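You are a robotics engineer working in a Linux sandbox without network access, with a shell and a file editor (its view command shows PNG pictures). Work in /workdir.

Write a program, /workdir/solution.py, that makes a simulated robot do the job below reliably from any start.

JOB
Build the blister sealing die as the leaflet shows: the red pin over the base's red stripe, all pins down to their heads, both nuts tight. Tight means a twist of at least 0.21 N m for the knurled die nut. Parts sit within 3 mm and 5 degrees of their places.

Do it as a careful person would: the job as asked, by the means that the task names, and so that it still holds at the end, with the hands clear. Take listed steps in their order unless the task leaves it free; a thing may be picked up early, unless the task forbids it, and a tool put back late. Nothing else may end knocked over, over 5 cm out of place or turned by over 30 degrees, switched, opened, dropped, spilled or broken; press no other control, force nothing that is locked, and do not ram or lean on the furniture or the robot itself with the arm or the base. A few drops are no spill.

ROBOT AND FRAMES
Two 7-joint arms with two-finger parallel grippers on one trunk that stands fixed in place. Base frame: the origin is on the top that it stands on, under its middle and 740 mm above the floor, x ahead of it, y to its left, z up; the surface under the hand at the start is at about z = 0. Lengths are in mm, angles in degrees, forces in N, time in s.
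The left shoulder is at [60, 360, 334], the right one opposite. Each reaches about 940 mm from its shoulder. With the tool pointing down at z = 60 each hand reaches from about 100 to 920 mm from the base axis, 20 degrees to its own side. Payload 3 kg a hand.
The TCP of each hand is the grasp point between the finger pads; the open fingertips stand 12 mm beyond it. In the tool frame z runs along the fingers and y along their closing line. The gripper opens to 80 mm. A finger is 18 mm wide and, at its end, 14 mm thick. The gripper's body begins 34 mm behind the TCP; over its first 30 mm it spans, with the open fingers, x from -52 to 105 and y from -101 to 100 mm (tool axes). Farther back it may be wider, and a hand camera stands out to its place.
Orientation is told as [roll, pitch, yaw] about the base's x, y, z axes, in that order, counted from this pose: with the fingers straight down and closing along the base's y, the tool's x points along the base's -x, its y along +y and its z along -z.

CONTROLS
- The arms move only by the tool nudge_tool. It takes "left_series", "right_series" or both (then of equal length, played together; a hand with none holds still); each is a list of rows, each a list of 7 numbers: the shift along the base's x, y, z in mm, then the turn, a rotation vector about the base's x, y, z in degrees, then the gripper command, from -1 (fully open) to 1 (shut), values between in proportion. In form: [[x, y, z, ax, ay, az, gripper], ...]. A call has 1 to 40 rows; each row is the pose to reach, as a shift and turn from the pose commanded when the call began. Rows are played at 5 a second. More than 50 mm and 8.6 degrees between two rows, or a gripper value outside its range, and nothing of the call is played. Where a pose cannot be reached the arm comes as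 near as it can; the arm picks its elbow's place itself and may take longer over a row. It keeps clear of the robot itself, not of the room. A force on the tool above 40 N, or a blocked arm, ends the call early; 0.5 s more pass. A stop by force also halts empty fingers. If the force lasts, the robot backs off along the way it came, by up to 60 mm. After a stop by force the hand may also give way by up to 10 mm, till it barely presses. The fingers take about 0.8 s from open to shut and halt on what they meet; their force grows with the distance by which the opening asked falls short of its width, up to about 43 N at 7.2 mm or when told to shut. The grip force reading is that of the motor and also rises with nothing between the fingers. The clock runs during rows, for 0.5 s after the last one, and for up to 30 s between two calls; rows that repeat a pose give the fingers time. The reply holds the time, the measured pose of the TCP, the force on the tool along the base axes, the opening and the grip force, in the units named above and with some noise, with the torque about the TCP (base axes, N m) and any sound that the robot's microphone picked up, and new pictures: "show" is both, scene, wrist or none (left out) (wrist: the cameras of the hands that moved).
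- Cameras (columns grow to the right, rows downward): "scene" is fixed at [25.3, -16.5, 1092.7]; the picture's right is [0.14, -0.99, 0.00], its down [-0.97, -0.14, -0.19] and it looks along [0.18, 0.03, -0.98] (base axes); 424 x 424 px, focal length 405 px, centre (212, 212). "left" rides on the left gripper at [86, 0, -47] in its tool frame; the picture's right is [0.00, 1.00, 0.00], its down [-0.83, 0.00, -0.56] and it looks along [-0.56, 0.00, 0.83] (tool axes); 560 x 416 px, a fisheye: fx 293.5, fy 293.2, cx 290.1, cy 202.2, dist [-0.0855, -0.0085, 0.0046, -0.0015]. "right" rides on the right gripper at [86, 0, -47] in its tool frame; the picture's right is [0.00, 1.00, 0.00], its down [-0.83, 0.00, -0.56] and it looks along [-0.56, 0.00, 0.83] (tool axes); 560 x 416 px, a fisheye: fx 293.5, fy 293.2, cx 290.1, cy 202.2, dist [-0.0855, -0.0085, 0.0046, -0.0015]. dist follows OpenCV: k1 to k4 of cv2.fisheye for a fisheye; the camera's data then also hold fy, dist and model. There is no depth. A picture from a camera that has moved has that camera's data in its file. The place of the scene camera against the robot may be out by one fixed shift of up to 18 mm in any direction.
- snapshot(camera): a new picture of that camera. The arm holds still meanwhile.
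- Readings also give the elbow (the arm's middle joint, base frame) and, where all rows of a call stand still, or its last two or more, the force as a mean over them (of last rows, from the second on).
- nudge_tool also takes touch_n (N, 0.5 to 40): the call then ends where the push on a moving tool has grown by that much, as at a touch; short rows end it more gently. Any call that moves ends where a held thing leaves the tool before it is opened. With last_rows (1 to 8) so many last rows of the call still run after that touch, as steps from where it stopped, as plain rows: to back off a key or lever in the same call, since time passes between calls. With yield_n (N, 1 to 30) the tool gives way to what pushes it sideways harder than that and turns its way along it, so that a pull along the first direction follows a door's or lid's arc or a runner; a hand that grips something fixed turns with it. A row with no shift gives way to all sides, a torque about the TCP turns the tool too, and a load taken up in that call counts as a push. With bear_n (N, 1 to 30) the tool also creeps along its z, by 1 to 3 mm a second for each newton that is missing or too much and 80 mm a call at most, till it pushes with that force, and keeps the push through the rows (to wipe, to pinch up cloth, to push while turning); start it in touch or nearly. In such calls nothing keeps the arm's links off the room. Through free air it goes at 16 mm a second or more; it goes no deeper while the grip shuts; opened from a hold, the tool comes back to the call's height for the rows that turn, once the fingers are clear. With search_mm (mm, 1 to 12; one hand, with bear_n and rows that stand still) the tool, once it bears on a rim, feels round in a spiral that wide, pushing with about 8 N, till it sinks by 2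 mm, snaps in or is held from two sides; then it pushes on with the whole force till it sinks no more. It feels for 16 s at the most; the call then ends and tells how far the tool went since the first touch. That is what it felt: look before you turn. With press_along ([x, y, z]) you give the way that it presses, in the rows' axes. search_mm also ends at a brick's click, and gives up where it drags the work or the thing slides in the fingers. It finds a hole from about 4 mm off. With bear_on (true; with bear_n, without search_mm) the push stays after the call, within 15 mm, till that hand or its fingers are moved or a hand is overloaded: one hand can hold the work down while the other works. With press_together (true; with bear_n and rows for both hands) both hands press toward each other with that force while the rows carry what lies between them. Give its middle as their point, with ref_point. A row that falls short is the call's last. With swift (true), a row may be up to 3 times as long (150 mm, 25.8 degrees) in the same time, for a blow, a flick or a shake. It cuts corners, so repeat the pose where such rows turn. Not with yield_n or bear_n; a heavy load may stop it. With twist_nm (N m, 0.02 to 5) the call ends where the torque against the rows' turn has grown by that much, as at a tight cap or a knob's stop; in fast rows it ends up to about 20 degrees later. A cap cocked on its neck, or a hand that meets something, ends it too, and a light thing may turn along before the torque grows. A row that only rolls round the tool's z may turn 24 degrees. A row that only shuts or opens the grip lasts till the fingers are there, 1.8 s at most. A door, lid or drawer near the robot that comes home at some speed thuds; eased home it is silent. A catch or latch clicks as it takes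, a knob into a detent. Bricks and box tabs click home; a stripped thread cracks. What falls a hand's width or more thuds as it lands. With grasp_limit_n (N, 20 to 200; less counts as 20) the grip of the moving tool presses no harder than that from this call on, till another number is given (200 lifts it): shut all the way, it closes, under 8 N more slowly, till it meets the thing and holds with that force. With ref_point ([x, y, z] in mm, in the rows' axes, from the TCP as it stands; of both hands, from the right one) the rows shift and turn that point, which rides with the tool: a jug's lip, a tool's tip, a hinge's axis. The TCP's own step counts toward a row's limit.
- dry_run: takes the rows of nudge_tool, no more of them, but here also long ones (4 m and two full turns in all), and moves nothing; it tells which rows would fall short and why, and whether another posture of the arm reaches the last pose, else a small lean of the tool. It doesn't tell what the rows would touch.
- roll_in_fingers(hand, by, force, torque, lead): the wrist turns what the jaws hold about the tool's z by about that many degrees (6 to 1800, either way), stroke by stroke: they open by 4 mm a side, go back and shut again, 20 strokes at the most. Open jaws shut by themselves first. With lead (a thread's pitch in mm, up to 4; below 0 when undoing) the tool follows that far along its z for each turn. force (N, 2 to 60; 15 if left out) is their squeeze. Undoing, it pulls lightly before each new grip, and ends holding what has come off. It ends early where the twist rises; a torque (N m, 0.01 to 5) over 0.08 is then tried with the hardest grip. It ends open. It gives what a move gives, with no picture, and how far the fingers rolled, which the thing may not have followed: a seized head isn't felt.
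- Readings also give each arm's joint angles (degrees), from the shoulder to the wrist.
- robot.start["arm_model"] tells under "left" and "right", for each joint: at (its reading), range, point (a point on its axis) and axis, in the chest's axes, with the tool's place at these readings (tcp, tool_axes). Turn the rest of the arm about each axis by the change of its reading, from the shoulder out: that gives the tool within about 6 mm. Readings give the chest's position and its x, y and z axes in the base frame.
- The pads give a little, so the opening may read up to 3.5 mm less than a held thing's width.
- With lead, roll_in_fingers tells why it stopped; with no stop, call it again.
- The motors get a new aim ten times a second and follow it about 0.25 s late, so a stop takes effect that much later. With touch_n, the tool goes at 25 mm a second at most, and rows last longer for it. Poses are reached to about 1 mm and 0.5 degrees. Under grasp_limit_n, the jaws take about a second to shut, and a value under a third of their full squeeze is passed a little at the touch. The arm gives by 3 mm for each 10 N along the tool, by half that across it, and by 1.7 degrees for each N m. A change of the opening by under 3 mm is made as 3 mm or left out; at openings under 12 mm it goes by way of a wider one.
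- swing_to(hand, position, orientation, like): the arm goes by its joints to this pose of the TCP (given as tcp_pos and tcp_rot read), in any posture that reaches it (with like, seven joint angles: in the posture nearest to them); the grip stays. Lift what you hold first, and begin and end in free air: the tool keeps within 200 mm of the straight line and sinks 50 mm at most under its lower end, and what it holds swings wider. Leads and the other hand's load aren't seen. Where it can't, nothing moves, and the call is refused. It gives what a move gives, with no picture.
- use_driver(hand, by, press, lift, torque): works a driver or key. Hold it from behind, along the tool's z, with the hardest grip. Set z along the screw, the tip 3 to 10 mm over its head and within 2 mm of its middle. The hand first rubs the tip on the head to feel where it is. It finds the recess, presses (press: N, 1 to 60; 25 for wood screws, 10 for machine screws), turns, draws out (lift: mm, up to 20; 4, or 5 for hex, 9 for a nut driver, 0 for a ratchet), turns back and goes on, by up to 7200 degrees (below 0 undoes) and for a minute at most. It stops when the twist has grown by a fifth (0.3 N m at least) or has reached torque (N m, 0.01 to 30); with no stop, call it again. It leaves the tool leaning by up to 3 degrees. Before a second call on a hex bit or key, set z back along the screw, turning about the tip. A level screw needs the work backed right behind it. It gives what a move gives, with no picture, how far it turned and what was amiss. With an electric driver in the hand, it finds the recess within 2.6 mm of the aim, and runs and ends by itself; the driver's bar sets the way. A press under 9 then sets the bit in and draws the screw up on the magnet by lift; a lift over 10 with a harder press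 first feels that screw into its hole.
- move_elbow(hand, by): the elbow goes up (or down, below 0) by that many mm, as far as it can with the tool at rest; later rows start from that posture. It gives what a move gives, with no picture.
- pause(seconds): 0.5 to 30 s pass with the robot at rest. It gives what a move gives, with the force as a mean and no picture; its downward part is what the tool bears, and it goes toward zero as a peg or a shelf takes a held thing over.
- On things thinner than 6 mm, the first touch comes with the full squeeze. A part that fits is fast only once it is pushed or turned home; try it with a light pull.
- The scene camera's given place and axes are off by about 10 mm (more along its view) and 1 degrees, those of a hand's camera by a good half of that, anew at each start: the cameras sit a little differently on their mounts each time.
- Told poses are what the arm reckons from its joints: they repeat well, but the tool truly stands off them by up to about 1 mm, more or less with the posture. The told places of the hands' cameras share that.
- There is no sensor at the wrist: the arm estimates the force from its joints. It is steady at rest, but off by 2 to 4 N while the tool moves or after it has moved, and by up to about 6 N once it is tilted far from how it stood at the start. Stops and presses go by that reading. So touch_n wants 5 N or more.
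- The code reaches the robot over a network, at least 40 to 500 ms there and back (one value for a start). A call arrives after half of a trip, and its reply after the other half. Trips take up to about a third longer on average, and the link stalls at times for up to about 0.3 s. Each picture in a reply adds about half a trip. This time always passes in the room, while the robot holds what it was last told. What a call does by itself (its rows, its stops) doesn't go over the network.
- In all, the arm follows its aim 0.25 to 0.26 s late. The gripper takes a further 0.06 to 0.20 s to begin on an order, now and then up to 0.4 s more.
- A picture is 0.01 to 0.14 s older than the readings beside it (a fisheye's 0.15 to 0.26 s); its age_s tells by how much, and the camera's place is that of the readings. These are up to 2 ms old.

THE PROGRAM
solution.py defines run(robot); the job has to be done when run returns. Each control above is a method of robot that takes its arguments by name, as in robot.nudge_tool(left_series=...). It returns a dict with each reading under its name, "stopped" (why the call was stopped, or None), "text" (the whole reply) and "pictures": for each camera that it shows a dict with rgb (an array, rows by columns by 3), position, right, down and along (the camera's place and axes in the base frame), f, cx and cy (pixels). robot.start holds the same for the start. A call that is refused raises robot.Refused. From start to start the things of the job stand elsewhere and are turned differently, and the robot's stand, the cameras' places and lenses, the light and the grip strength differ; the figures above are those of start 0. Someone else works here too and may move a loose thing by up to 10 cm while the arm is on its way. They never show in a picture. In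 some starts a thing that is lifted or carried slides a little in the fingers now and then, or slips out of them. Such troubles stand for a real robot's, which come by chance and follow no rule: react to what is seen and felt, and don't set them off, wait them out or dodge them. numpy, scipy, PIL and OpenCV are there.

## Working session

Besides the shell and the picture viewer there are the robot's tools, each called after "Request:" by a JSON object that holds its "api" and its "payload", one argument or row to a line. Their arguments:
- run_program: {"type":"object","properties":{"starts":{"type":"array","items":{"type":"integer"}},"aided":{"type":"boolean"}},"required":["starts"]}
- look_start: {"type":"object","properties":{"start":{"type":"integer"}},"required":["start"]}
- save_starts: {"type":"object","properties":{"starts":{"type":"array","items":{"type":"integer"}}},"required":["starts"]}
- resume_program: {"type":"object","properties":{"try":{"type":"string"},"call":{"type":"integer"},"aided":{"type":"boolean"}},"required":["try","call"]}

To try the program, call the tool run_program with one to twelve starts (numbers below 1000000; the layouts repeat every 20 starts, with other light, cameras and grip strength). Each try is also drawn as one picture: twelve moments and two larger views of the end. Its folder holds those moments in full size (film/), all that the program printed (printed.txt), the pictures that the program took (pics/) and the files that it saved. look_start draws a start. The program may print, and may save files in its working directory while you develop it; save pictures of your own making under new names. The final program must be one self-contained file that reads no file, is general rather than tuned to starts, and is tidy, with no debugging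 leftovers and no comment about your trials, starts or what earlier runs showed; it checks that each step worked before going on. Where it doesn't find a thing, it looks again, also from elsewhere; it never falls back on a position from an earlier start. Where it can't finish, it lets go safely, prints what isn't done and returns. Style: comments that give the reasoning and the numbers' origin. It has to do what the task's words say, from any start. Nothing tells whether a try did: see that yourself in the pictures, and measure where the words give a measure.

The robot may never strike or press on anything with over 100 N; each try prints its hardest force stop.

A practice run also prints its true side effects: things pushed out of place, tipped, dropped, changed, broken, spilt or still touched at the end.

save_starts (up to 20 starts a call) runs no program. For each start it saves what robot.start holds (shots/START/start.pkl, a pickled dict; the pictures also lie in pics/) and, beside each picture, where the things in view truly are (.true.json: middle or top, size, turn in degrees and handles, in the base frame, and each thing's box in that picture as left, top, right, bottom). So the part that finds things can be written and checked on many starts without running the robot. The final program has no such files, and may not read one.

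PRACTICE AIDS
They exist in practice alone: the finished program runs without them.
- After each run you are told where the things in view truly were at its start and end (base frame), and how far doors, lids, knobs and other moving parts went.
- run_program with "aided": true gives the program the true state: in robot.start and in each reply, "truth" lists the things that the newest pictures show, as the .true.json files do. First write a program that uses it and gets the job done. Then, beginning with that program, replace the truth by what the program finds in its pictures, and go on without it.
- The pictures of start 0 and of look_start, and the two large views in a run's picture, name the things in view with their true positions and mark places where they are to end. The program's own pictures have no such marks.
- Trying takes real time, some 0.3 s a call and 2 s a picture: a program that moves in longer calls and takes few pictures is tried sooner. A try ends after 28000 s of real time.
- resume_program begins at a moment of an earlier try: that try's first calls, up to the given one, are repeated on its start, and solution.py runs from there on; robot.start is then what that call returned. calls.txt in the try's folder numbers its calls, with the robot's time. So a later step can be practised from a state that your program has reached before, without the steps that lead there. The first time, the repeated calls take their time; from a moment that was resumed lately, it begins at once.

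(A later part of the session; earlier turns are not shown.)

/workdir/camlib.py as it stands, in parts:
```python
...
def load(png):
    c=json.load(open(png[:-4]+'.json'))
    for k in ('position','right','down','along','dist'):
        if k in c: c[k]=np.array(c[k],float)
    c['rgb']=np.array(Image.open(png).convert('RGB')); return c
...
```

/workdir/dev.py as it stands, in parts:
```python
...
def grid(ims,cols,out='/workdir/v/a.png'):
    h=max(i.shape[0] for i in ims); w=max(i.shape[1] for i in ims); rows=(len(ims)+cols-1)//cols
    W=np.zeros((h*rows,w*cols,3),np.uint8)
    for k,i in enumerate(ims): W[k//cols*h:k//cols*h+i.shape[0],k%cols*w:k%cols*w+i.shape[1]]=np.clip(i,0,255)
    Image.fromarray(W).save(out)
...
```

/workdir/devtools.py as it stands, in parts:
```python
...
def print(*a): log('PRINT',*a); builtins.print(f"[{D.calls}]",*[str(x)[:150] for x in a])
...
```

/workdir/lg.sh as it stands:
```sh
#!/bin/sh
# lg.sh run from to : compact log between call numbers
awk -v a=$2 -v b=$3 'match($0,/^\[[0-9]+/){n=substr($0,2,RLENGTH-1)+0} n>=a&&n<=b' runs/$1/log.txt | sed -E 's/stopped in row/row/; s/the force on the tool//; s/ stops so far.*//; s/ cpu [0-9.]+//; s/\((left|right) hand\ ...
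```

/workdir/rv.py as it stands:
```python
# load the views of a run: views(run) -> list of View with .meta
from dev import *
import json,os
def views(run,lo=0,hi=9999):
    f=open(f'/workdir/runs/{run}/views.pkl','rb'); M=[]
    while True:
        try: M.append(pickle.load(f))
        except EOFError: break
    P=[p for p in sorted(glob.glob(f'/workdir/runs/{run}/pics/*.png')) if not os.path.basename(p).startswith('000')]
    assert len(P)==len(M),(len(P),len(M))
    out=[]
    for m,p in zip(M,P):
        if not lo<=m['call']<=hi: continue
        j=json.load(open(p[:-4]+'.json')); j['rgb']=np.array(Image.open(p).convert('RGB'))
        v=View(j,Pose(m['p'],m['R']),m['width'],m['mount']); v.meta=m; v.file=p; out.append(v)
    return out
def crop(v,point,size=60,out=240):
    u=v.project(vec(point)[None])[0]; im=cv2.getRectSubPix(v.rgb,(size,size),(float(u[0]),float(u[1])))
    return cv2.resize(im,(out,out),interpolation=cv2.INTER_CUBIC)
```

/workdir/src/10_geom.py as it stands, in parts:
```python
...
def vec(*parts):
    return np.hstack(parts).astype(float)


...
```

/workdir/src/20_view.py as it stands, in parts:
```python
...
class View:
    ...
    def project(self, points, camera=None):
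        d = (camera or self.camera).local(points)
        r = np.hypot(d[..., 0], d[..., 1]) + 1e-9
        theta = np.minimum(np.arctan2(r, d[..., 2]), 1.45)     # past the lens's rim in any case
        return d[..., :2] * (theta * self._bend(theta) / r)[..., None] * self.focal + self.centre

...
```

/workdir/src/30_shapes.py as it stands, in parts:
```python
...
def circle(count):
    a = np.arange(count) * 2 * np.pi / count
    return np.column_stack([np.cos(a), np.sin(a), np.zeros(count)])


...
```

```bash
cd /workdir && for s in 1 2 3 5 6 8 9 11 12 16 17 19; do echo "== $s $(grep -c ' dry ' runs/015_start$s/log.txt)"; grep " dry " runs/015_start$s/log.txt | sed -E 's/^\[[0-9]+ [0-9]+s\] +dry //' | sed -E 's/[0-9]+(\.[0-9]+)?/N/g' | cut -c1-170| sort | uniq -c | sort -rn | head -4; done; python3 -c "
import pickle
s=pickle.load(open('shots/0/start.pkl','rb'))
import pprint; pprint.pprint(s['arm_model'],width=200,compact=True)"
```

```text
== 1 5
      2 left hand would fall short: row N, N, N (row N: the arm would meet the other arm; short by N mm and N degrees; another posture of the arm reaches the last pose)
      1 left hand would fall short: row N, N, N, N, N, N, N, N (row N: the arm would meet the other arm; short by N mm and N degrees; another posture of the arm re
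      1 left hand would fall short: row N, N, N (row N: the arm would meet the other arm; short by N mm and N degrees; no clear posture reaches the last pose from here)
      1 left hand would fall short: row N (row N: the arm would meet the other arm; short by N mm and N degrees; another posture of the arm reaches the last pose)
== 2 62
     15 right hand would fall short: row N, N, N (row N: the arm would meet the robot's body; short by N mm and N degrees; no clear posture reaches the last pose from he
     15 left hand would fall short: row N, N, N (row N: the arm would meet the robot's body; short by N mm and N degrees; no clear posture reaches the last pose from her
      9 right hand would fall short: row N, N, N, N, N, N (row N: the arm would meet the robot's body; short by N mm and N degrees; another posture of the arm reaches
      8 left hand would fall short: row N, N, N, N, N, N (row N: the arm would meet the robot's body; short by N mm and N degrees; another posture of the arm reaches 
== 3 4
      1 right hand would fall short: row N, N, N, N, N, N, N, N, N, N, N, N, N (row N: the arm would meet the robot's body; short by N mm and N degrees; anothe
      1 right hand would fall short: row N (row N: the arm would meet the robot's body; short by N mm and N degrees; no clear posture reaches the last pose from here; it d
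      1 left hand would fall short: row N, N, N, N, N (row N: the arm would meet the other arm; short by N mm and N degrees; another posture of the arm reaches the las
      1 left hand would fall short: row N, N (row N: the arm would meet the other arm; short by N mm and N degrees; no clear posture reaches the last pose from here; it d
== 5 4
      1 right hand would fall short: row N (row N: the arm would meet the robot's body; short by N mm and N degrees; no clear posture reaches the last pose from here; it d
      1 right hand would fall short: row N (row N: the arm would meet the robot's body; short by N mm and N degrees; another posture of the arm reaches the last pose)
      1 left hand would fall short: row N, N, N, N, N, N, N (row N: the arm would meet the other arm; short by N mm and N degrees; another posture of the arm reaches
      1 left hand would fall short: row N, N, N (row N: the arm would meet the other arm; short by N mm and N degrees; no clear posture reaches the last pose from here)
== 6 2
      1 left hand would fall short: row N, N, N, N, N, N, N, N, N, N, N, N, N, N, N (row N: the arm would meet the other arm; short by N mm and N degrees; an
      1 left hand would fall short: row N, N, N (row N: the arm would meet the other arm; short by N mm and N degrees; no clear posture reaches the last pose from here; 
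== 8 78
     12 right hand would fall short: row N, N, N (row N: the arm would meet the other arm; short by N mm and N degrees; no clear posture reaches the last pose from here
      8 right hand would fall short: row N, N, N, N, N, N (row N: the arm would meet the other arm; short by N mm and N degrees; no clear posture reaches the last pose fr
      6 right hand would fall short: row N, N, N, N, N (row N: the arm would meet the other arm; short by N mm and N degrees; another posture of the arm reaches the l
      6 right hand would fall short: row N, N, N, N (row N: the arm would meet the other arm; short by N mm and N degrees; another posture of the arm reaches the last 
== 9 2
      1 left hand would fall short: row N, N, N, N, N, N, N, N, N, N, N, N, N, N, N (row N: the arm would meet the other arm; short by N mm and N degrees; an
      1 left hand would fall short: row N, N, N (row N: the arm would meet the other arm; short by N mm and N degrees; no clear posture reaches the last pose from here; 
== 11 22
      7 left hand would fall short: row N, N, N, N (row N: the arm would meet the other arm; short by N mm and N degrees; another posture of the arm reaches the last po
      7 left hand would fall short: row N, N, N (row N: the arm would meet the other arm; short by N mm and N degrees; no clear posture reaches the last pose from here)
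      2 right hand would fall short: row N, N, N, N (row N: the arm would meet the other arm; short by N mm and N degrees; another posture of the arm reaches the last po
      1 right hand would fall short: row N, N, N, N, N, N (row N: the arm would meet the other arm; short by N mm and N degrees; another posture of the arm reaches the
== 12 83
     14 left hand would fall short: row N, N, N (row N: the arm would meet the other arm; short by N mm and N degrees; no clear posture reaches the last pose from here)
     14 left hand would fall short: row N, N (row N: the arm would meet the other arm; short by N mm and N degrees; another posture of the arm reaches the last pose)
     11 left hand would fall short: row N, N, N, N, N (row N: joint N at its end (N is at the shoulder); short by N mm and N degrees; another posture of the arm reache
      7 left hand would fall short: row N, N, N, N, N, N (row N: joint N at its end (N is at the shoulder); short by N mm and N degrees; another posture of the arm re
== 16 4
      1 right hand would fall short: row N, N, N, N (row N: the arm would meet the other arm; short by N mm and N degrees; another posture of the arm reaches the last po
      1 right hand would fall short: row N, N (row N: the arm would meet the other arm; short by N mm and N degrees; no clear posture reaches the last pose from here; it d
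      1 left hand would fall short: row N, N, N, N, N, N (row N: the arm would meet the other arm; short by N mm and N degrees; another posture of the arm reaches the
      1 left hand would fall short: row N, N, N (row N: the arm would meet the other arm; short by N mm and N degrees; no clear posture reaches the last pose from here; 
== 17 4
      1 right hand would fall short: row N, N, N, N, N, N (row N: the arm would meet the other arm; short by N mm and N degrees; another posture of the arm reaches th
      1 right hand would fall short: row N, N, N (row N: the arm would meet the other arm; short by N mm and N degrees; no clear posture reaches the last pose from here;
      1 left hand would fall short: row N, N, N, N, N (row N: the arm would meet the other arm; short by N mm and N degrees; another posture of the arm reaches the last
      1 left hand would fall short: row N, N (row N: the arm would meet the other arm; short by N mm and N degrees; no clear posture reaches the last pose from here; it do
== 19 0
{'left': {'at': [4.88, 8.95, 4.46, 116.25, -0.81, 54.82, 9.68],
          'axis': [[0.0, 0.0, -1.0], [0.085, 0.9964, 0.0], [-0.155, 0.0132, -0.9878], [0.1614, 0.9868, -0.0121], [-0.8056, 0.1388, 0.576], [0.1694, 0.9855, -0.0006], [0.0, 0.0006, 1.0]],
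          'point': [[60.0, 360.0, 0.0], [60.0, 360.0, 0.0], [109.0, 355.8, 312.2], [189.4, 342.5, 299.4], [545.8, 282.3, 145.6], [545.8, 282.3, 145.6], [632.5, 267.4, 38.6]],
          'range': [[-164.0, 164.0], [-99.0, 99.0], [-164.0, 164.0], [6.0, 174.0], [-164.0, 164.0], [-33.0, 179.0], [-209.0, 119.0]],
          'slides': [False, False, False, False, False, False, False],
          'tcp': [632.5, 267.3, -61.4],
          'tool_axes': [[-1.0, 0.0013, 0.0], [0.0013, 1.0, -0.0006], [0.0, -0.0006, -1.0]]},
 'right': {'at': [5.22, 1.46, 4.26, 117.68, -0.14, 60.89, 9.54],
           'axis': [[0.0, 0.0, 1.0], [-0.091, 0.9959, 0.0], [0.0254, 0.0023, 0.9997], [-0.1647, 0.9863, 0.0019], [0.8613, 0.1448, -0.487], [-0.1659, 0.9861, -0.0002], [-0.0005, -0.0003, -1.0]],
           'point': [[60.0, -360.0, 0.0], [60.0, -360.0, 0.0], [68.0, -359.3, 315.9], [149.4, -345.7, 313.8], [519.8, -283.6, 198.9], [519.8, -283.6, 198.9], [606.5, -269.0, 91.8]],
           'range': [[-164.0, 164.0], [-99.0, 99.0], [-164.0, 164.0], [6.0, 174.0], [-164.0, 164.0], [-33.0, 179.0], [-209.0, 119.0]],
           'slides': [False, False, False, False, False, False, False],
           'tcp': [606.5, -269.1, -8.2],
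           'tool_axes': [[-1.0, -0.0001, 0.0005], [-0.0001, 1.0, -0.0003], [-0.0005, -0.0003, -1.0]]}}
```

```bash
cd /workdir && ./lg.sh 015_start2 150 225 230 | grep -v "^ " | head -60; tail -5 runs/015_start2/calls.txt | cut -c1-300
```

```text
[150] l 20 [583.5 198.9 307.7] [0.2 -2.3 -41.8] F [1.8 -0.9 0.1] w 48.7 
[151] l 20 [372.2 -286.5 167.5] [0.3 -4.7 -81.7] F [1.8 -0.7 -0.7] w 48.7 
[152] l 4 [265.8 -365.3 141.3] [0.2 -5.3 -89.9] F [2.1 -2.7 1.2] w 48.7 
[155] l 3 [266.8 -364.9 71.7] [0.1 -5.4 -89.9] F [1.8 0.6 0.9] w 48.7 
[157] fit_plate gasket 0.94 [229.3 -364.4 21.7] tilt 0.3 yaw -90.3 truth [230. -365. 21.5] tilt 0 yaw -90.0 ERR [-0.7 0.6 0.2]
[158] plan gasket at [229.3 -364.4 21.7] tilt 0.3 yaw -90.3 -> left cost -0.4+0.0 grasp [266.8 -364.6 27.7] rpy [0.1 -5. -90.3] place [286.4 -29. 61.3] rpy [-0. -4.7 -90.3] short 0.0 
[159] l 1 [266.7 -364.4 72.4] [0.1 -5.4 -90.4] F [1.9 0.1 0.8] w 48.7 
[160] l 1 [267. -364.5 59.5] [0.1 -5.4 -90.4] F [1.3 -1.3 0.9] w 48.7 
[161] l 8 {'touch_n': 7} [267. -363.8 27.8] [0.1 -5.4 -90.4] F [1.6 -2.2 2.1] w 48.7 
[162] l 1 [267.1 -363.7 27.4] [0.1 -5.4 -90.4] F [1.7 -2.1 2.1] w 36.6 
[163] l 3 [267.4 -363.9 47.7] [0.2 -5.4 -90.3] F [1.8 -1.8 -0.9] w 36.6 
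[164] l 2 [267.3 -363.7 81.2] [0.2 -5.4 -90.4] F [2. -1.7 -0.9] w 36.6 
[165] l 11 [287.4 -27.4 106.5] [0.2 -5.6 -90.3] F [2.3 -2.4 1. ] w 0.0 STOP row 11 the held thing left the tool
[165] PRINT the gasket slipped out of the fingers
[166] l 16 [489.6 198.9 380.2] [0. 5.1 0. ] F [-0.4 -1.7 -0.7] w 80.0 
[169] l 5 [429.2 279.3 320. ] [0. 28.1 -0.1] F [2.3 -3.3 0.4] w 80.0 
[172] l 15 [409.7 -92.1 319.9] [0.3 28.1 0. ] F [1.5 -0.4 -1.2] w 80.0 
[175] l 20 [489.1 388.6 383. ] [0. 10.5 0.1] F [0.9 -3.2 -1.2] w 80.0 
[176] l 12 [369.4 559.3 420. ] [-0.3 0. -0.1] F [3.1 -2.2 -0.4] w 80.0 
[177] r 18 [490.5 -269. 380.1] [0.2 4.7 0.1] F [-1.7 -1.8 0.4] w 79.7 
[180] r 5 [429.8 -359.7 320.2] [0.5 27.6 0.3] F [-0.4 0.1 0.4] w 79.7 
[183] r 17 [410.6 30.2 319.7] [0.2 27.5 0.2] F [-0.6 0. 1.3] w 79.7 
[185] find_turned brass pin 0.79@[351 -57 18]/0 0.70@[402 192 16]/0 0.51@[413 266 6]/83 0.41@[275 204 12]/27 0.30@[264 386 11]/93 0.25@[262 -437 10]/93
[185] find_turned red pin 0.42@[52 91 4]/101
[185] find_turned nut 0.82@[359 -315 11]/0 0.81@[362 -260 10]/0 0.21@[243 596 10]/48
[185] take_stock 
[186] dry right hand would fall short: row 10, 11, 12, 13, 14, 15 (row 10: the arm would meet the robot's body; short by 24.0 mm and 6.0 degrees; another posture of the arm reaches
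[187] dry right hand would fall short: row 10, 11, 12 (row 10: the arm would meet the robot's body; short by 24.0 mm and 6.0 degrees; no clear posture reaches the last pose from he
[188] r 20 [466. -422.9 386.3] [0.4 9.3 0.3] F [-1.2 -0.7 0.6] w 79.7 
[189] r 10 [370.5 -559.7 419.8] [0. -0.3 0.3] F [0.8 -0.3 0.8] w 79.7 
[190] dry left hand would fall short: row 10, 11, 12, 13, 14 (row 10: the arm would meet the robot's body; short by 21.0 mm and 2.0 degrees; another posture of the arm reaches the 
[191] dry left hand would fall short: row 10, 11, 12 (row 10: the arm would meet the robot's body; short by 21.0 mm and 2.0 degrees; no clear posture reaches the last pose from her
[192] dry left hand would fall short: row 10, 11, 12, 13, 14, 15 (row 10: the arm would meet the robot's body; short by 40.0 mm and 5.0 degrees; another posture of the arm reaches 
[193] dry left hand would fall short: row 10, 11, 12 (row 10: the arm would meet the robot's body; short by 40.0 mm and 5.0 degrees; no clear posture reaches the last pose from her
[194] l 1 [369.5 558.9 419.7] [-0.2 0.1 -0.1] F [2.8 -1.3 -1.4] w 80.0 
[195] dry right hand would fall short: row 10, 11, 12, 13, 14, 15 (row 10: the arm would meet the robot's body; short by 20.0 mm and 2.0 degrees; another posture of the arm reaches
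[196] dry right hand would fall short: row 10, 11, 12 (row 10: the arm would meet the robot's body; short by 20.0 mm and 2.0 degrees; no clear posture reaches the last pose from he
[197] dry right hand would fall short: row 10, 11, 12, 13, 14, 15 (row 10: the arm would meet the robot's body; short by 19.0 mm and 2.0 degrees; another posture of the arm reaches
[198] dry right hand would fall short: row 10, 11, 12 (row 10: the arm would meet the robot's body; short by 19.0 mm and 2.0 degrees; no clear posture reaches the last pose from he
[199] r 1 [370.9 -559.5 419.7] [0. -0.2 0.2] F [1. -0.1 0.9] w 79.7 
[200] dry left hand would fall short: row 10, 11, 12, 13, 14 (row 10: the arm would meet the robot's body; short by 21.0 mm and 2.0 degrees; another posture of the arm reaches the 
[201] dry left hand would fall short: row 10, 11, 12 (row 10: the arm would meet the robot's body; short by 21.0 mm and 2.0 degrees; no clear posture reaches the last pose from her
[202] dry left hand would fall short: row 10, 11, 12, 13, 14, 15 (row 10: the arm would meet the robot's body; short by 29.0 mm and 4.0 degrees; another posture of the arm reaches 
[203] dry left hand would fall short: row 10, 11, 12 (row 10: the arm would meet the robot's body; short by 29.0 mm and 4.0 degrees; no clear posture reaches the last pose from her
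[204] l 1 [369.5 558.9 419.7] [-0.2 0.1 -0.1] F [2.8 -1.3 -1.4] w 80.0 
[205] dry right hand would fall short: row 10, 11, 12, 13, 14 (row 10: the arm would meet the robot's body; short by 16.0 mm and 2.0 degrees; another posture of the arm reaches the
[206] dry right hand would fall short: row 10, 11, 12 (row 10: the arm would meet the robot's body; short by 16.0 mm and 2.0 degrees; no clear posture reaches the last pose from he
[207] dry right hand would fall short: row 10, 11, 12, 13, 14, 15 (row 10: the arm would meet the robot's body; short by 19.0 mm and 2.0 degrees; another posture of the arm reaches
[208] dry right hand would fall short: row 10, 11, 12 (row 10: the arm would meet the robot's body; short by 19.0 mm and 2.0 degrees; no clear posture reaches the last pose from he
[209] r 1 [370.9 -559.5 419.6] [0. -0.2 0.2] F [1.1 -0.1 0.9] w 79.7 
[210] dry left hand would fall short: row 10, 11, 12, 13, 14 (row 10: the arm would meet the robot's body; short by 21.0 mm and 2.0 degrees; another posture of the arm reaches the 
[211] dry left hand would fall short: row 10, 11, 12 (row 10: the arm would meet the robot's body; short by 21.0 mm and 2.0 degrees; no clear posture reaches the last pose from her
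[212] dry left hand would fall short: row 10, 11, 12, 13, 14, 15 (row 10: the arm would meet the robot's body; short by 29.0 mm and 4.0 degrees; another posture of the arm reaches 
[213] dry left hand would fall short: row 10, 11, 12 (row 10: the arm would meet the robot's body; short by 29.0 mm and 4.0 degrees; no clear posture reaches the last pose from her
[214] l 1 [369.5 558.9 419.7] [-0.2 0.1 -0.1] F [2.7 -1.3 -1.5] w 80.0 
[215] dry right hand would fall short: row 10, 11, 12, 13, 14 (row 10: the arm would meet the robot's body; short by 16.0 mm and 2.0 degrees; another posture of the arm reaches the
[216] dry right hand would fall short: row 10, 11, 12 (row 10: the arm would meet the robot's body; short by 16.0 mm and 2.0 degrees; no clear posture reaches the last pose from he
[217] dry right hand would fall short: row 10, 11, 12, 13, 14, 15 (row 10: the arm would meet the robot's body; short by 19.0 mm and 2.0 degrees; another posture of the arm reaches
[218] dry right hand would fall short: row 10, 11, 12 (row 10: the arm would meet the robot's body; short by 19.0 mm and 2.0 degrees; no clear posture reaches the last pose from he
[219] r 1 [370.9 -559.5 419.6] [0. -0.2 0.2] F [1. 0. 1.] w 79.7 
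407 773.9 s nudge_tool
408 775.1 s pause
409 775.3 s snapshot
410 794.2 s nudge_tool
411 796.9 s nudge_tool
```

```bash
cd /workdir && for p in "3 66 71" "11 274 279" "12 141 146" "12 515 520" "16 169 174" "19 96 101"; do set -- $p; echo "== $1"; ./lg.sh 015_start$1 $2 $3 170 | grep -v "^ "; grep -A16 -m1 "take_stock" <(./lg.sh 015_start$1 $3 999 100) | grep -E "pin|spacer|gasket" | grep -v "^\[" ; done
```

```text
== 3
[66] l 1 [410.8 -181.2 75.7] [0.1 0.1 -105.1] F [-0.6 0.1 1.9] w 33.9 
[67] l 1 [411.3 -180.6 63.6] [0.1 0.1 -105.1] F [0.4 1.1 2. ] w 33.9 
[68] l 8 {'touch_n': 7} [410.7 -180.4 30.6] [0.1 0.1 -105.1] F [-0.5 0.3 1.6] w 33.9 
[69] l 1 [410.9 -180.5 31.6] [0.1 0.1 -105.1] F [-0.3 1. 1.4] w 21.0 
[70] l 3 [410.8 -180.7 50.5] [0.1 0.1 -105.1] F [-0.7 -0.5 -0.4] w 0.0 STOP row 3 the held thing left the tool
[70] PRINT the spacer slipped out of the fingers
[71] l 1 [410.9 -180.7 77.6] [0.3 0. -105.2] F [-0.4 -0.3 0.5] w 79.9 
 brass pin [352. 165.4 0.1] tilt 0.0 yaw 0.0
 brass pin [195.1 169.4 1.9] tilt 0.0 yaw 0.0
 spacer [409.8 -180.7 3.9] tilt 0.0 yaw 0.0
 spacer [416.5 -230.5 3.5] tilt 0.0 yaw 0.0
 red pin [381.5 350.7 1.6] tilt 0.0 yaw 0.0
 gasket [280. -315.1 21. ] tilt 0.0 yaw -90.2
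 brass pin [557.7 323.9 3.5] tilt 0.0 yaw 0.0
== 11
[274] l 1 [582.4 128.3 64.9] [-0.2 -30. -60.1] F [-0.5 0.5 1.2] w 24.1 
[275] l 9 {'touch_n': 7} [582.3 127.8 33.3] [-0.2 -29.9 -60.1] F [-0.5 0.8 1.4] w 24.1 
[276] l 1 [582.2 127.9 33.2] [-0.2 -29.9 -60.1] F [-0.7 0.6 1.4] w 11.3 
[277] l 3 [582.4 128.1 53.2] [-0.2 -29.9 -60.1] F [-0.5 0.8 0.9] w 11.3 
[278] l 4 [582.4 128.4 148.8] [-0.2 -29.9 -60. ] F [0.7 0.3 -0.2] w 0.0 STOP row 4 the held thing left the tool
[278] PRINT the brass pin slipped out of the fingers
[279] l 1 [582.1 127.9 165.4] [-0.1 -29.9 -60.1] F [0.4 0.4 0. ] w 79.7 
 brass pin [326.3 -561.9 5.6] tilt 44.4 az 112 yaw 6.7
 red pin [408.4 -176.5 -0.3] tilt 0.0 yaw 0.0
== 12
[141] l 8 {'touch_n': 7} [308.2 -58.9 27.3] [-0.2 10.1 -179.3] F [-1.1 1.3 1.6] w 24.2 
[142] l 1 [308.2 -58.9 27.2] [-0.2 10.1 -179.3] F [-1.1 1.1 1.8] w 11.7 
[143] l 3 [308.1 -58.3 47.5] [-0.2 10.1 -179.3] F [-0.5 -0.4 0.5] w 11.7 
[144] l 2 [308.9 -60. 91.5] [-0.2 10.1 -179.3] F [0.8 1. -0.9] w 11.7 
[145] l 20 [299.4 -59.2 104.5] [0.1 -5.9 -129.9] F [1. 1.8 0. ] w 0.0 STOP row 11 the held thing left the tool
[145] PRINT the brass pin slipped out of the fingers
[146] l 20 [487.1 188.3 366.7] [0. 4.5 -6.2] F [-0.1 1. 0. ] w 80.0 
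 brass pin [285.2 -64.3 21.7] tilt 95.5 az -135 yaw -50.6
 brass pin [405.9 -22.3 0.4] tilt 0.0 yaw 0.0
 gasket [230.4 -464.9 21. ] tilt 0.0 yaw -89.6
 red pin [462.6 145.5 1.4] tilt 0.0 yaw 0.0
 brass pin [500.5 120.9 2.9] tilt 0.0 yaw 0.0
== 12
[515] l 9 {'touch_n': 7} [502.2 120.8 33.7] [0.2 -10.1 -75. ] F [-0.4 3.6 2.4] w 23.6 
[516] l 1 [502.3 120.8 33.8] [0.2 -10.1 -75. ] F [-0.3 3.6 2.5] w 11.4 
[517] l 3 [502. 120.6 53.2] [0.1 -10. -75.1] F [1.2 0.7 1.1] w 11.4 
[518] l 2 [501.9 120.6 97.8] [0.1 -10. -75.1] F [-3.4 0.8 0.5] w 11.4 
[519] l 16 [411.3 -1.3 126.9] [0. -10. -90.1] F [-1.9 0.3 0.6] w 0.0 STOP row 10 the held thing left the tool
[519] PRINT the brass pin slipped out of the fingers
[520] l 14 [419.4 260.6 380.3] [-0.1 4.8 -0.1] F [-2. 0.5 0.9] w 79.8 
 brass pin [356.8 -47.6 3.8] tilt 84.4 az 41 yaw -43.8
 red pin [461.8 146.5 3.4] tilt 0.0 yaw 0.0
== 16
[169] l 8 {'touch_n': 7} [317.1 -365.3 28.8] [0.1 -5. -90.5] F [-1.9 2.3 3.9] w 48.8 
[170] l 1 [317.4 -365.7 29.9] [0.1 -5. -90.5] F [0.1 0.9 4.4] w 36.2 
[171] l 3 [317.6 -365. 49.3] [0.2 -5. -90.5] F [0.8 0.5 0.3] w 36.2 
[172] l 2 [317.4 -364.9 81.8] [0.2 -4.9 -90.5] F [0.2 1.5 -2.3] w 36.2 
[173] l 10 [349. -136.4 109.3] [0.1 -5.3 -90.6] F [0.7 -1. 2. ] w 8.0 STOP row 7 the held thing left the tool
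[173] PRINT the gasket slipped out of the fingers
[174] l 16 [490.2 200.7 381. ] [-0.3 5. 0. ] F [-1.2 -1.2 1.4] w 80.0 
 brass pin [229.6 96.2 -0.8] tilt 30.8 az 69 yaw -17.5
 gasket [287.7 -195.7 47.2] tilt 15.9 az -94 yaw -93.9
 brass pin [392.3 -2.9 -0.3] tilt 0.0 yaw 0.0
 brass pin [447.9 171.9 2.7] tilt 0.0 yaw 0.0
 red pin [377.2 362.1 -0. ] tilt 0.0 yaw 0.0
== 19
[96] l 1 [400. -312. 64.7] [0. -9.9 -75.2] F [-1.3 0.3 1.8] w 34.1 
[97] l 8 {'touch_n': 7} [400.4 -312.4 32.2] [0. -9.9 -75.2] F [-0.1 0.9 2. ] w 34.1 
[98] l 1 [400.5 -312.4 32.3] [0.1 -9.9 -75.2] F [-0.1 0.9 1.9] w 21.1 
[99] l 3 [400.6 -312.4 52.2] [0. -9.9 -75.2] F [-1.4 0. 0.7] w 21.1 
[100] l 2 [400.3 -312.2 91.2] [0. -9.9 -75.2] F [0.2 0.4 -0.5] w 0.0 STOP row 2 the held thing left the tool
[100] PRINT the spacer slipped out of the fingers
[101] l 20 [490.5 200.5 380.1] [-0.1 5.2 0. ] F [-0.1 0. 0.4] w 80.0 
 spacer [376.2 -353.8 16.7] tilt 91.3 az 49 yaw -41.5
 brass pin [235.2 -196.1 0.5] tilt 0.0 yaw 0.0
 red pin [388. -47.1 1. ] tilt 0.0 yaw 0.0
 brass pin [78.4 60.8 1.5] tilt 0.0 yaw 0.0
 brass pin [372. 238.4 -2. ] tilt 0.0 yaw 0.0
 gasket [279.2 -414.7 21. ] tilt 0.0 yaw -90.1
```

```bash
cd /workdir && for s in 1 3 5 6 9 16 17; do echo "== $s"; grep -A1 "twist_nm" runs/015_start$s/log.txt | sed -E 's/.*\] +nudge ([lr]) ([0-9]+) .*\[([-0-9. ]+)\] F.*Tz ([-0-9.]+) w ([0-9.]+) q7 ([-0-9]+) ez [0-9]+(.{0,70}).*/\1 \2 rpy[\3] Tz \4 w \5 q7 \6 \7/' | grep -v '^--' | head -12; done; cat exp_torque.py | head -60; ls runs | grep -v "^0[01][0-9]_start" ; ls runs | wc -l
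```

```text
== 1
l 20 rpy[   0.    -0.2 -116.4] Tz 0.11 w 28.9 q7 -96  STOP stopped in row 7 (left hand): the torque grew by the amount aske
l 1 rpy[   0.    -0.2 -116.4] Tz 0.13 w 41.8 q7 -96   
l 20 rpy[   0.2    0.1 -153.8] Tz 0.28 w 28.6 q7 -60   
l 1 rpy[   0.1   -0.2 -155.6] Tz 0.28 w 28.9 q7 -62   
l 1 rpy[   0.1   -0.2 -155.6] Tz 0.02 w 41.8 q7 -62   
l 20 rpy[   0.     0.1 -122.6] Tz -0.33 w 28.6 q7 -32  STOP stopped in row 5 (left hand): the torque grew by the amount aske
l 1 rpy[   0.     0.2 -122.2] Tz -0.08 w 41.8 q7 -32   
l 11 rpy[   0.2   -0.1 -114.6] Tz 0.05 w 28.6 q7 -44  STOP stopped in row 7 (left hand): the torque grew by the amount aske
[430 1014s] TQ -20 0.4 turned -10.4 stop ow 7 (left hand): the torque grew by the amount  nut [37.0] w 28.6
l 10 rpy[   0.    -0.1 -134.2] Tz 0.15 w 29.2 q7 -62   
[432 1017s] TQ -20 0.5 turned -19.6 stop  nut [36.0] w 29.2
l 10 rpy[   0.5   -0.2 -154.1] Tz 0.18 w 29.2 q7 -80   
== 3
l 20 rpy[  -0.1    0.2 -146.8] Tz 0.13 w 28.6 q7 -59   
l 1 rpy[   0.1    0.  -147. ] Tz 0.15 w 41.6 q7 -60   
l 20 rpy[  -0.1   -0.3 -121.6] Tz -0.01 w 28.6 q7 -37  STOP stopped in row 9 (left hand): the torque grew by the amount aske
l 1 rpy[  -0.1   -0.3 -121.5] Tz 0.13 w 41.6 q7 -37   
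r 20 rpy[ 0.2  0.2 69.8] Tz 0.29 w 29.3 q7 -3   
r 1 rpy[ 0.2  0.2 68.7] Tz 0.05 w 42.1 q7 -2   
r 20 rpy[ 0.   0.1 69.5] Tz 0.27 w 29.3 q7 -4   
r 1 rpy[ 0.   0.1 68.9] Tz -0.1 w 42.1 q7 -3   
r 20 rpy[  0.1   0.2 107.5] Tz 0.15 w 28.6 q7 -38  STOP stopped in row 3 (right hand): the torque grew by the amount ask
r 1 rpy[  0.1   0.2 107.6] Tz 0.06 w 41.6 q7 -38   
r 11 rpy[-0.2 -0.1 89.8] Tz -0.08 w 28.6 q7 -41  STOP stopped in row 3 (right hand): the torque grew by the amount ask
[482 1033s] TQ -20 0.4 turned -2.8 stop ow 3 (right hand): the torque grew by the amount nut [30.0] w 28.6
== 5
r 20 rpy[ 0.  -0.1 72. ] Tz -0.12 w 29.4 q7 -1   stops so far: 1, the hardest at 70 N
r 1 rpy[ 0.  -0.1 71.9] Tz -0.12 w 42.4 q7 -1   stops so far: 1, the hardest at 70 N
r 20 rpy[ 0.  -0.1 72.3] Tz 0.08 w 29.4 q7 -4   stops so far: 1, the hardest at 70 N
r 1 rpy[ 0.  -0.1 72.3] Tz -0.08 w 42.4 q7 -4   stops so far: 1, the hardest at 70 N
r 20 rpy[ 0.   0.  72.1] Tz 0.0 w 29.4 q7 -5   stops so far: 1, the hardest at 70 N
r 1 rpy[ 0.  0. 72.] Tz -0.11 w 42.4 q7 -5   stops so far: 1, the hardest at 70 N
r 20 rpy[ 0.   0.1 89.6] Tz 0.03 w 28.7 q7 -22  STOP stopped in row 13 (right hand): the torque grew by the amount as
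r 1 rpy[ 0.   0.1 89.6] Tz 0.07 w 41.7 q7 -22   stops so far: 1, the hardest at 70 N
l 20 rpy[   0.2    0.2 -138.6] Tz 0.03 w 28.7 q7 -46  STOP stopped in row 14 (left hand): the torque grew by the amount ask
l 1 rpy[   0.2    0.2 -138.1] Tz 0.14 w 41.7 q7 -45   stops so far: 1, the hardest at 70 N
l 11 rpy[   0.     0.2 -119.2] Tz 0.38 w 28.7 q7 -58   stops so far: 1, the hardest at 70 N
[445 1016s] TQ -20 0.4 turned -19.8 stop  nut [-60.0] w 28.7
== 6
l 20 rpy[   0.1   -0.1 -113.8] Tz 0.08 w 28.6 q7 -30  STOP stopped in row 3 (left hand): the torque grew by the amount aske
l 1 rpy[   0.1   -0.1 -113.8] Tz 0.09 w 41.6 q7 -30   
r 20 rpy[ 0.1  0.1 90.5] Tz -0.08 w 28.6 q7 -50  STOP stopped in row 8 (right hand): the torque grew by the amount ask
r 1 rpy[ 0.1  0.1 90.5] Tz 0.06 w 41.6 q7 -50   
l 10 rpy[   0.    -0.2 -116.1] Tz 0.09 w 28.9 q7 -33  STOP stopped in row 4 (left hand): the torque grew by the amount aske
[413 1160s] TQ -20 0.4 turned -4.1 stop ow 4 (left hand): the torque grew by the amount  nut [-82.0] w 28.9
l 10 rpy[   0.    -0.1 -136.2] Tz -0.06 w 28.9 q7 -51   
[415 1163s] TQ -20 0.5 turned -20.1 stop  nut [-82.0] w 28.9
l 10 rpy[   0.1   -0.1 -156. ] Tz 0.28 w 29.4 q7 -68   
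[417 1166s] TQ -20 0.6 turned -19.8 stop  nut [-83.0] w 29.4
l 11 rpy[   0.4    0.  -175.8] Tz 0.48 w 28.6 q7 -86   
[419 1169s] TQ -20 0.8 turned -19.8 stop  nut [-83.0] w 28.6
== 9
l 20 rpy[   0.1   -0.1 -115.9] Tz 0.28 w 28.4 q7 -32  STOP stopped in row 3 (left hand): the torque grew by the amount aske
l 1 rpy[   0.1    0.  -115.4] Tz 0.26 w 41.6 q7 -31   
r 20 rpy[  0.   -0.2 101.2] Tz -0.28 w 28.4 q7 -44  STOP stopped in row 3 (right hand): the torque grew by the amount ask
r 1 rpy[  0.   -0.2 101.7] Tz -0.15 w 42.5 q7 -44   
l 10 rpy[   0.     0.  -114.7] Tz -0.17 w 28.4 q7 -31  STOP stopped in row 3 (left hand): the torque grew by the amount aske
[410 887s] TQ -20 0.4 turned -3.3 stop ow 3 (left hand): the torque grew by the amount  nut [-85.0] w 28.4
l 10 rpy[   0.     0.  -117.8] Tz 0.14 w 28.4 q7 -34  STOP stopped in row 3 (left hand): the torque grew by the amount aske
[412 888s] TQ -20 0.5 turned -3.1 stop ow 3 (left hand): the torque grew by the amount  nut [-87.0] w 28.4
l 10 rpy[   0.     0.  -119.4] Tz -0.03 w 28.4 q7 -35  STOP stopped in row 3 (left hand): the torque grew by the amount aske
[414 890s] TQ -20 0.6 turned -1.6 stop ow 3 (left hand): the torque grew by the amount  nut [-88.0] w 28.4
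l 11 rpy[   0.1    0.1 -138.3] Tz 0.37 w 29.2 q7 -52   
[416 894s] TQ -20 0.8 turned -18.9 stop  nut [-91.0] w 29.2
== 16
l 20 rpy[   0.1   -0.2 -113.7] Tz -0.03 w 28.6 q7 -30  STOP stopped in row 4 (left hand): the torque grew by the amount aske
l 1 rpy[   0.1   -0.2 -113.7] Tz -0.16 w 41.5 q7 -30   
r 20 rpy[-0.2 -0.1 84.9] Tz -0.12 w 28.6 q7 -16  STOP stopped in row 13 (right hand): the torque grew by the amount as
r 1 rpy[-0.1 -0.1 85.2] Tz -0.07 w 41.5 q7 -16   
r 11 rpy[-0.1 -0.2 67.9] Tz -0.21 w 28.6 q7 -27  STOP stopped in row 11 (right hand): the torque grew by the amount as
[479 1071s] TQ -20 0.4 turned -19.0 stop ow 11 (right hand): the torque grew by the amoun nut [8.0] w 28.6
r 10 rpy[-0.1 -0.2 64.7] Tz -0.16 w 28.6 q7 -24  STOP stopped in row 3 (right hand): the torque grew by the amount ask
[481 1073s] TQ -20 0.5 turned -3.2 stop ow 3 (right hand): the torque grew by the amount nut [7.0] w 28.6
r 11 rpy[-0.1 -0.2 63.4] Tz -0.11 w 28.6 q7 -22  STOP stopped in row 3 (right hand): the torque grew by the amount ask
[483 1074s] TQ -20 0.6 turned -1.3 stop ow 3 (right hand): the torque grew by the amount nut [6.0] w 28.6
r 10 rpy[-0.2 -0.2 43.5] Tz -0.03 w 29.0 q7 -2   
[485 1077s] TQ -20 0.8 turned -19.9 stop  nut [6.0] w 29.0
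== 17
l 20 rpy[   0.    -0.1 -145.3] Tz 0.34 w 29.3 q7 -58   
l 1 rpy[   0.1   -0.1 -147. ] Tz 0.27 w 29.3 q7 -60   
l 1 rpy[   0.1   -0.1 -147. ] Tz 0.13 w 42.2 q7 -60   
l 20 rpy[   0.2    0.2 -145.1] Tz 0.08 w 29.3 q7 -57   
l 1 rpy[   0.1    0.  -147.1] Tz -0.01 w 29.3 q7 -59   
l 1 rpy[   0.1    0.  -147.2] Tz -0.13 w 42.2 q7 -59   
l 20 rpy[   0.2    0.1 -145.1] Tz 0.3 w 29.3 q7 -56   
l 1 rpy[   0.1    0.2 -147.2] Tz 0.06 w 29.3 q7 -58   
l 1 rpy[   0.     0.2 -147.2] Tz -0.03 w 42.2 q7 -58   
l 20 rpy[   0.2    0.3 -132.8] Tz -0.1 w 28.6 q7 -45  STOP stopped in row 15 (left hand): the torque grew by the amount ask
l 1 rpy[   0.2    0.3 -132.3] Tz 0.05 w 41.6 q7 -45   
r 20 rpy[-0.2 -0.1 99.7] Tz 0.08 w 28.6 q7 -23  STOP stopped in row 6 (right hand): the torque grew by the amount ask

def torque_test(job):
    seat=[s for s in job.built if s.threaded][0]
    hand,_=job.grip_nut(seat,0,Hand.MID_TWIST); hand.set_opening(0)
    def yaw():
        job.robot.snapshot(camera=hand.side); c=seat.poses(hand)[0].p
        return [t['yaw'] for t in D.truth if 'nut' in t['name'] and length(vec(t['centre'])-c)<30]
    def stroke(d,tw,step=2):
        y=bearing(hand.pose.R[:,0]); hand.move(turned_about(hand.aim,hand.aim.p,d),step_degrees=step,**({'twist_nm':tw} if tw else {}))
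        log('TQ',d,tw,'turned',round((bearing(hand.pose.R[:,0])-y+180)%360-180,1),'stop',hand.stopped[12:60],'nut',yaw(),'w',hand.opening)
    log('TQ start',yaw(),hand.reply[hand.side+'_gripper_force'])
    for tw in (0.4,0.5,0.6,0.8,1.1): stroke(-20,tw)
    stroke(-30,None,6)
    stroke(60,None,6); stroke(15,None,6)
    for tw in (0.3,0.3,0.35,0.4,0.45,0.5,0.6,0.8): stroke(-24,tw)
    job.let_go(hand,DIE_NUT)
_build=Job.build
def build(job):
    _build(job)
    if len(job.tight)==2: torque_test(job)
Job.build=build
31
```

```bash
cd /workdir && grep -m1 -A8 take_stock runs/015_start11/log.txt | cut -c1-100; cat > /tmp/a.py <<'E'
import sys; sys.path.insert(0,'/workdir')
from rv import *
V=views('015_start11',279,300)
ims=[]
for v in V[:6]:
    im=v.rgb.copy(); u=v.project(vec(619,141,6)[None])[0]; cv2.circle(im,tuple(np.int32(u)),16,(255,0,255),1); ims.append(im)
grid(ims,3)
print([ (t['name'],t['centre'],t.get('tilt')) for v in V[:6] for t in v.meta['truth'] if 'brass' in t['name']])
print(V[0].meta['truth'][0])
E
python3 /tmp/a.py
```

```text
[56 100s] take_stock 
      leaflet [ 505.2 -136.6    0. ] tilt 0.0 yaw -88.4
      tray [ 396.2 -399.9   12. ] tilt 0.0 yaw -87.0
      rack [409.2 120.   30. ] tilt 0.0 yaw -89.9
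      base [ 299.7 -128.4   12.7] tilt 0.0 yaw -90.4
      brass pin [224.2 706.3   1.5] tilt 36.3 az -109 yaw -3.5
      brass pin [236.   45.2  -0.9] tilt 0.0 yaw 0.0
      red pin [ 407.7 -177.    -0. ] tilt 0.0 yaw 0.0
      spacer [ 395.2 -319.     1.4] tilt 0.0 yaw 0.0
[('brass guide pin', [619.0, 141.0, 6.0], 90), ('brass guide pin', [256.0, -129.0, 55.0], 0), ('brass guide pin', [344.0, -89.0, 55.0], 0), ('brass guide pin', [619.0, 141.0, 6.0], 90), ('brass guide pin', [256.0, -129.0, 55.0], 0), ('brass guide pin', [344.0, -89.0, 55.0], 0), ('brass guide pin', [619.0, 141.0, 6.0], 90), ('brass guide pin', [256.0, -129.0, 55.0], 0), ('brass guide pin', [344.0, -89.0, 55.0], 0), ('brass guide pin', [619.0, 141.0, 6.0], 90), ('brass guide pin', [256.0, -129.0, 55.0], 0), ('brass guide pin', [344.0, -89.0, 55.0], 0), ('brass guide pin', [619.0, 141.0, 6.0], 90), ('brass guide pin', [256.0, -129.0, 55.0], 0), ('brass guide pin', [344.0, -89.0, 55.0], 0), ('brass guide pin', [619.0, 141.0, 6.0], 90), ('brass guide pin', [256.0, -129.0, 55.0], 0), ('brass guide pin', [344.0, -89.0, 55.0], 0)]
{'name': 'brown cavity plate', 'centre': [300.0, -129.0, 45.0], 'size': [270.0, 112.0, 10.0], 'yaw': -90.0, 'tilt': 0, 'foot_top_z': [40.0, 50.0]}
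```

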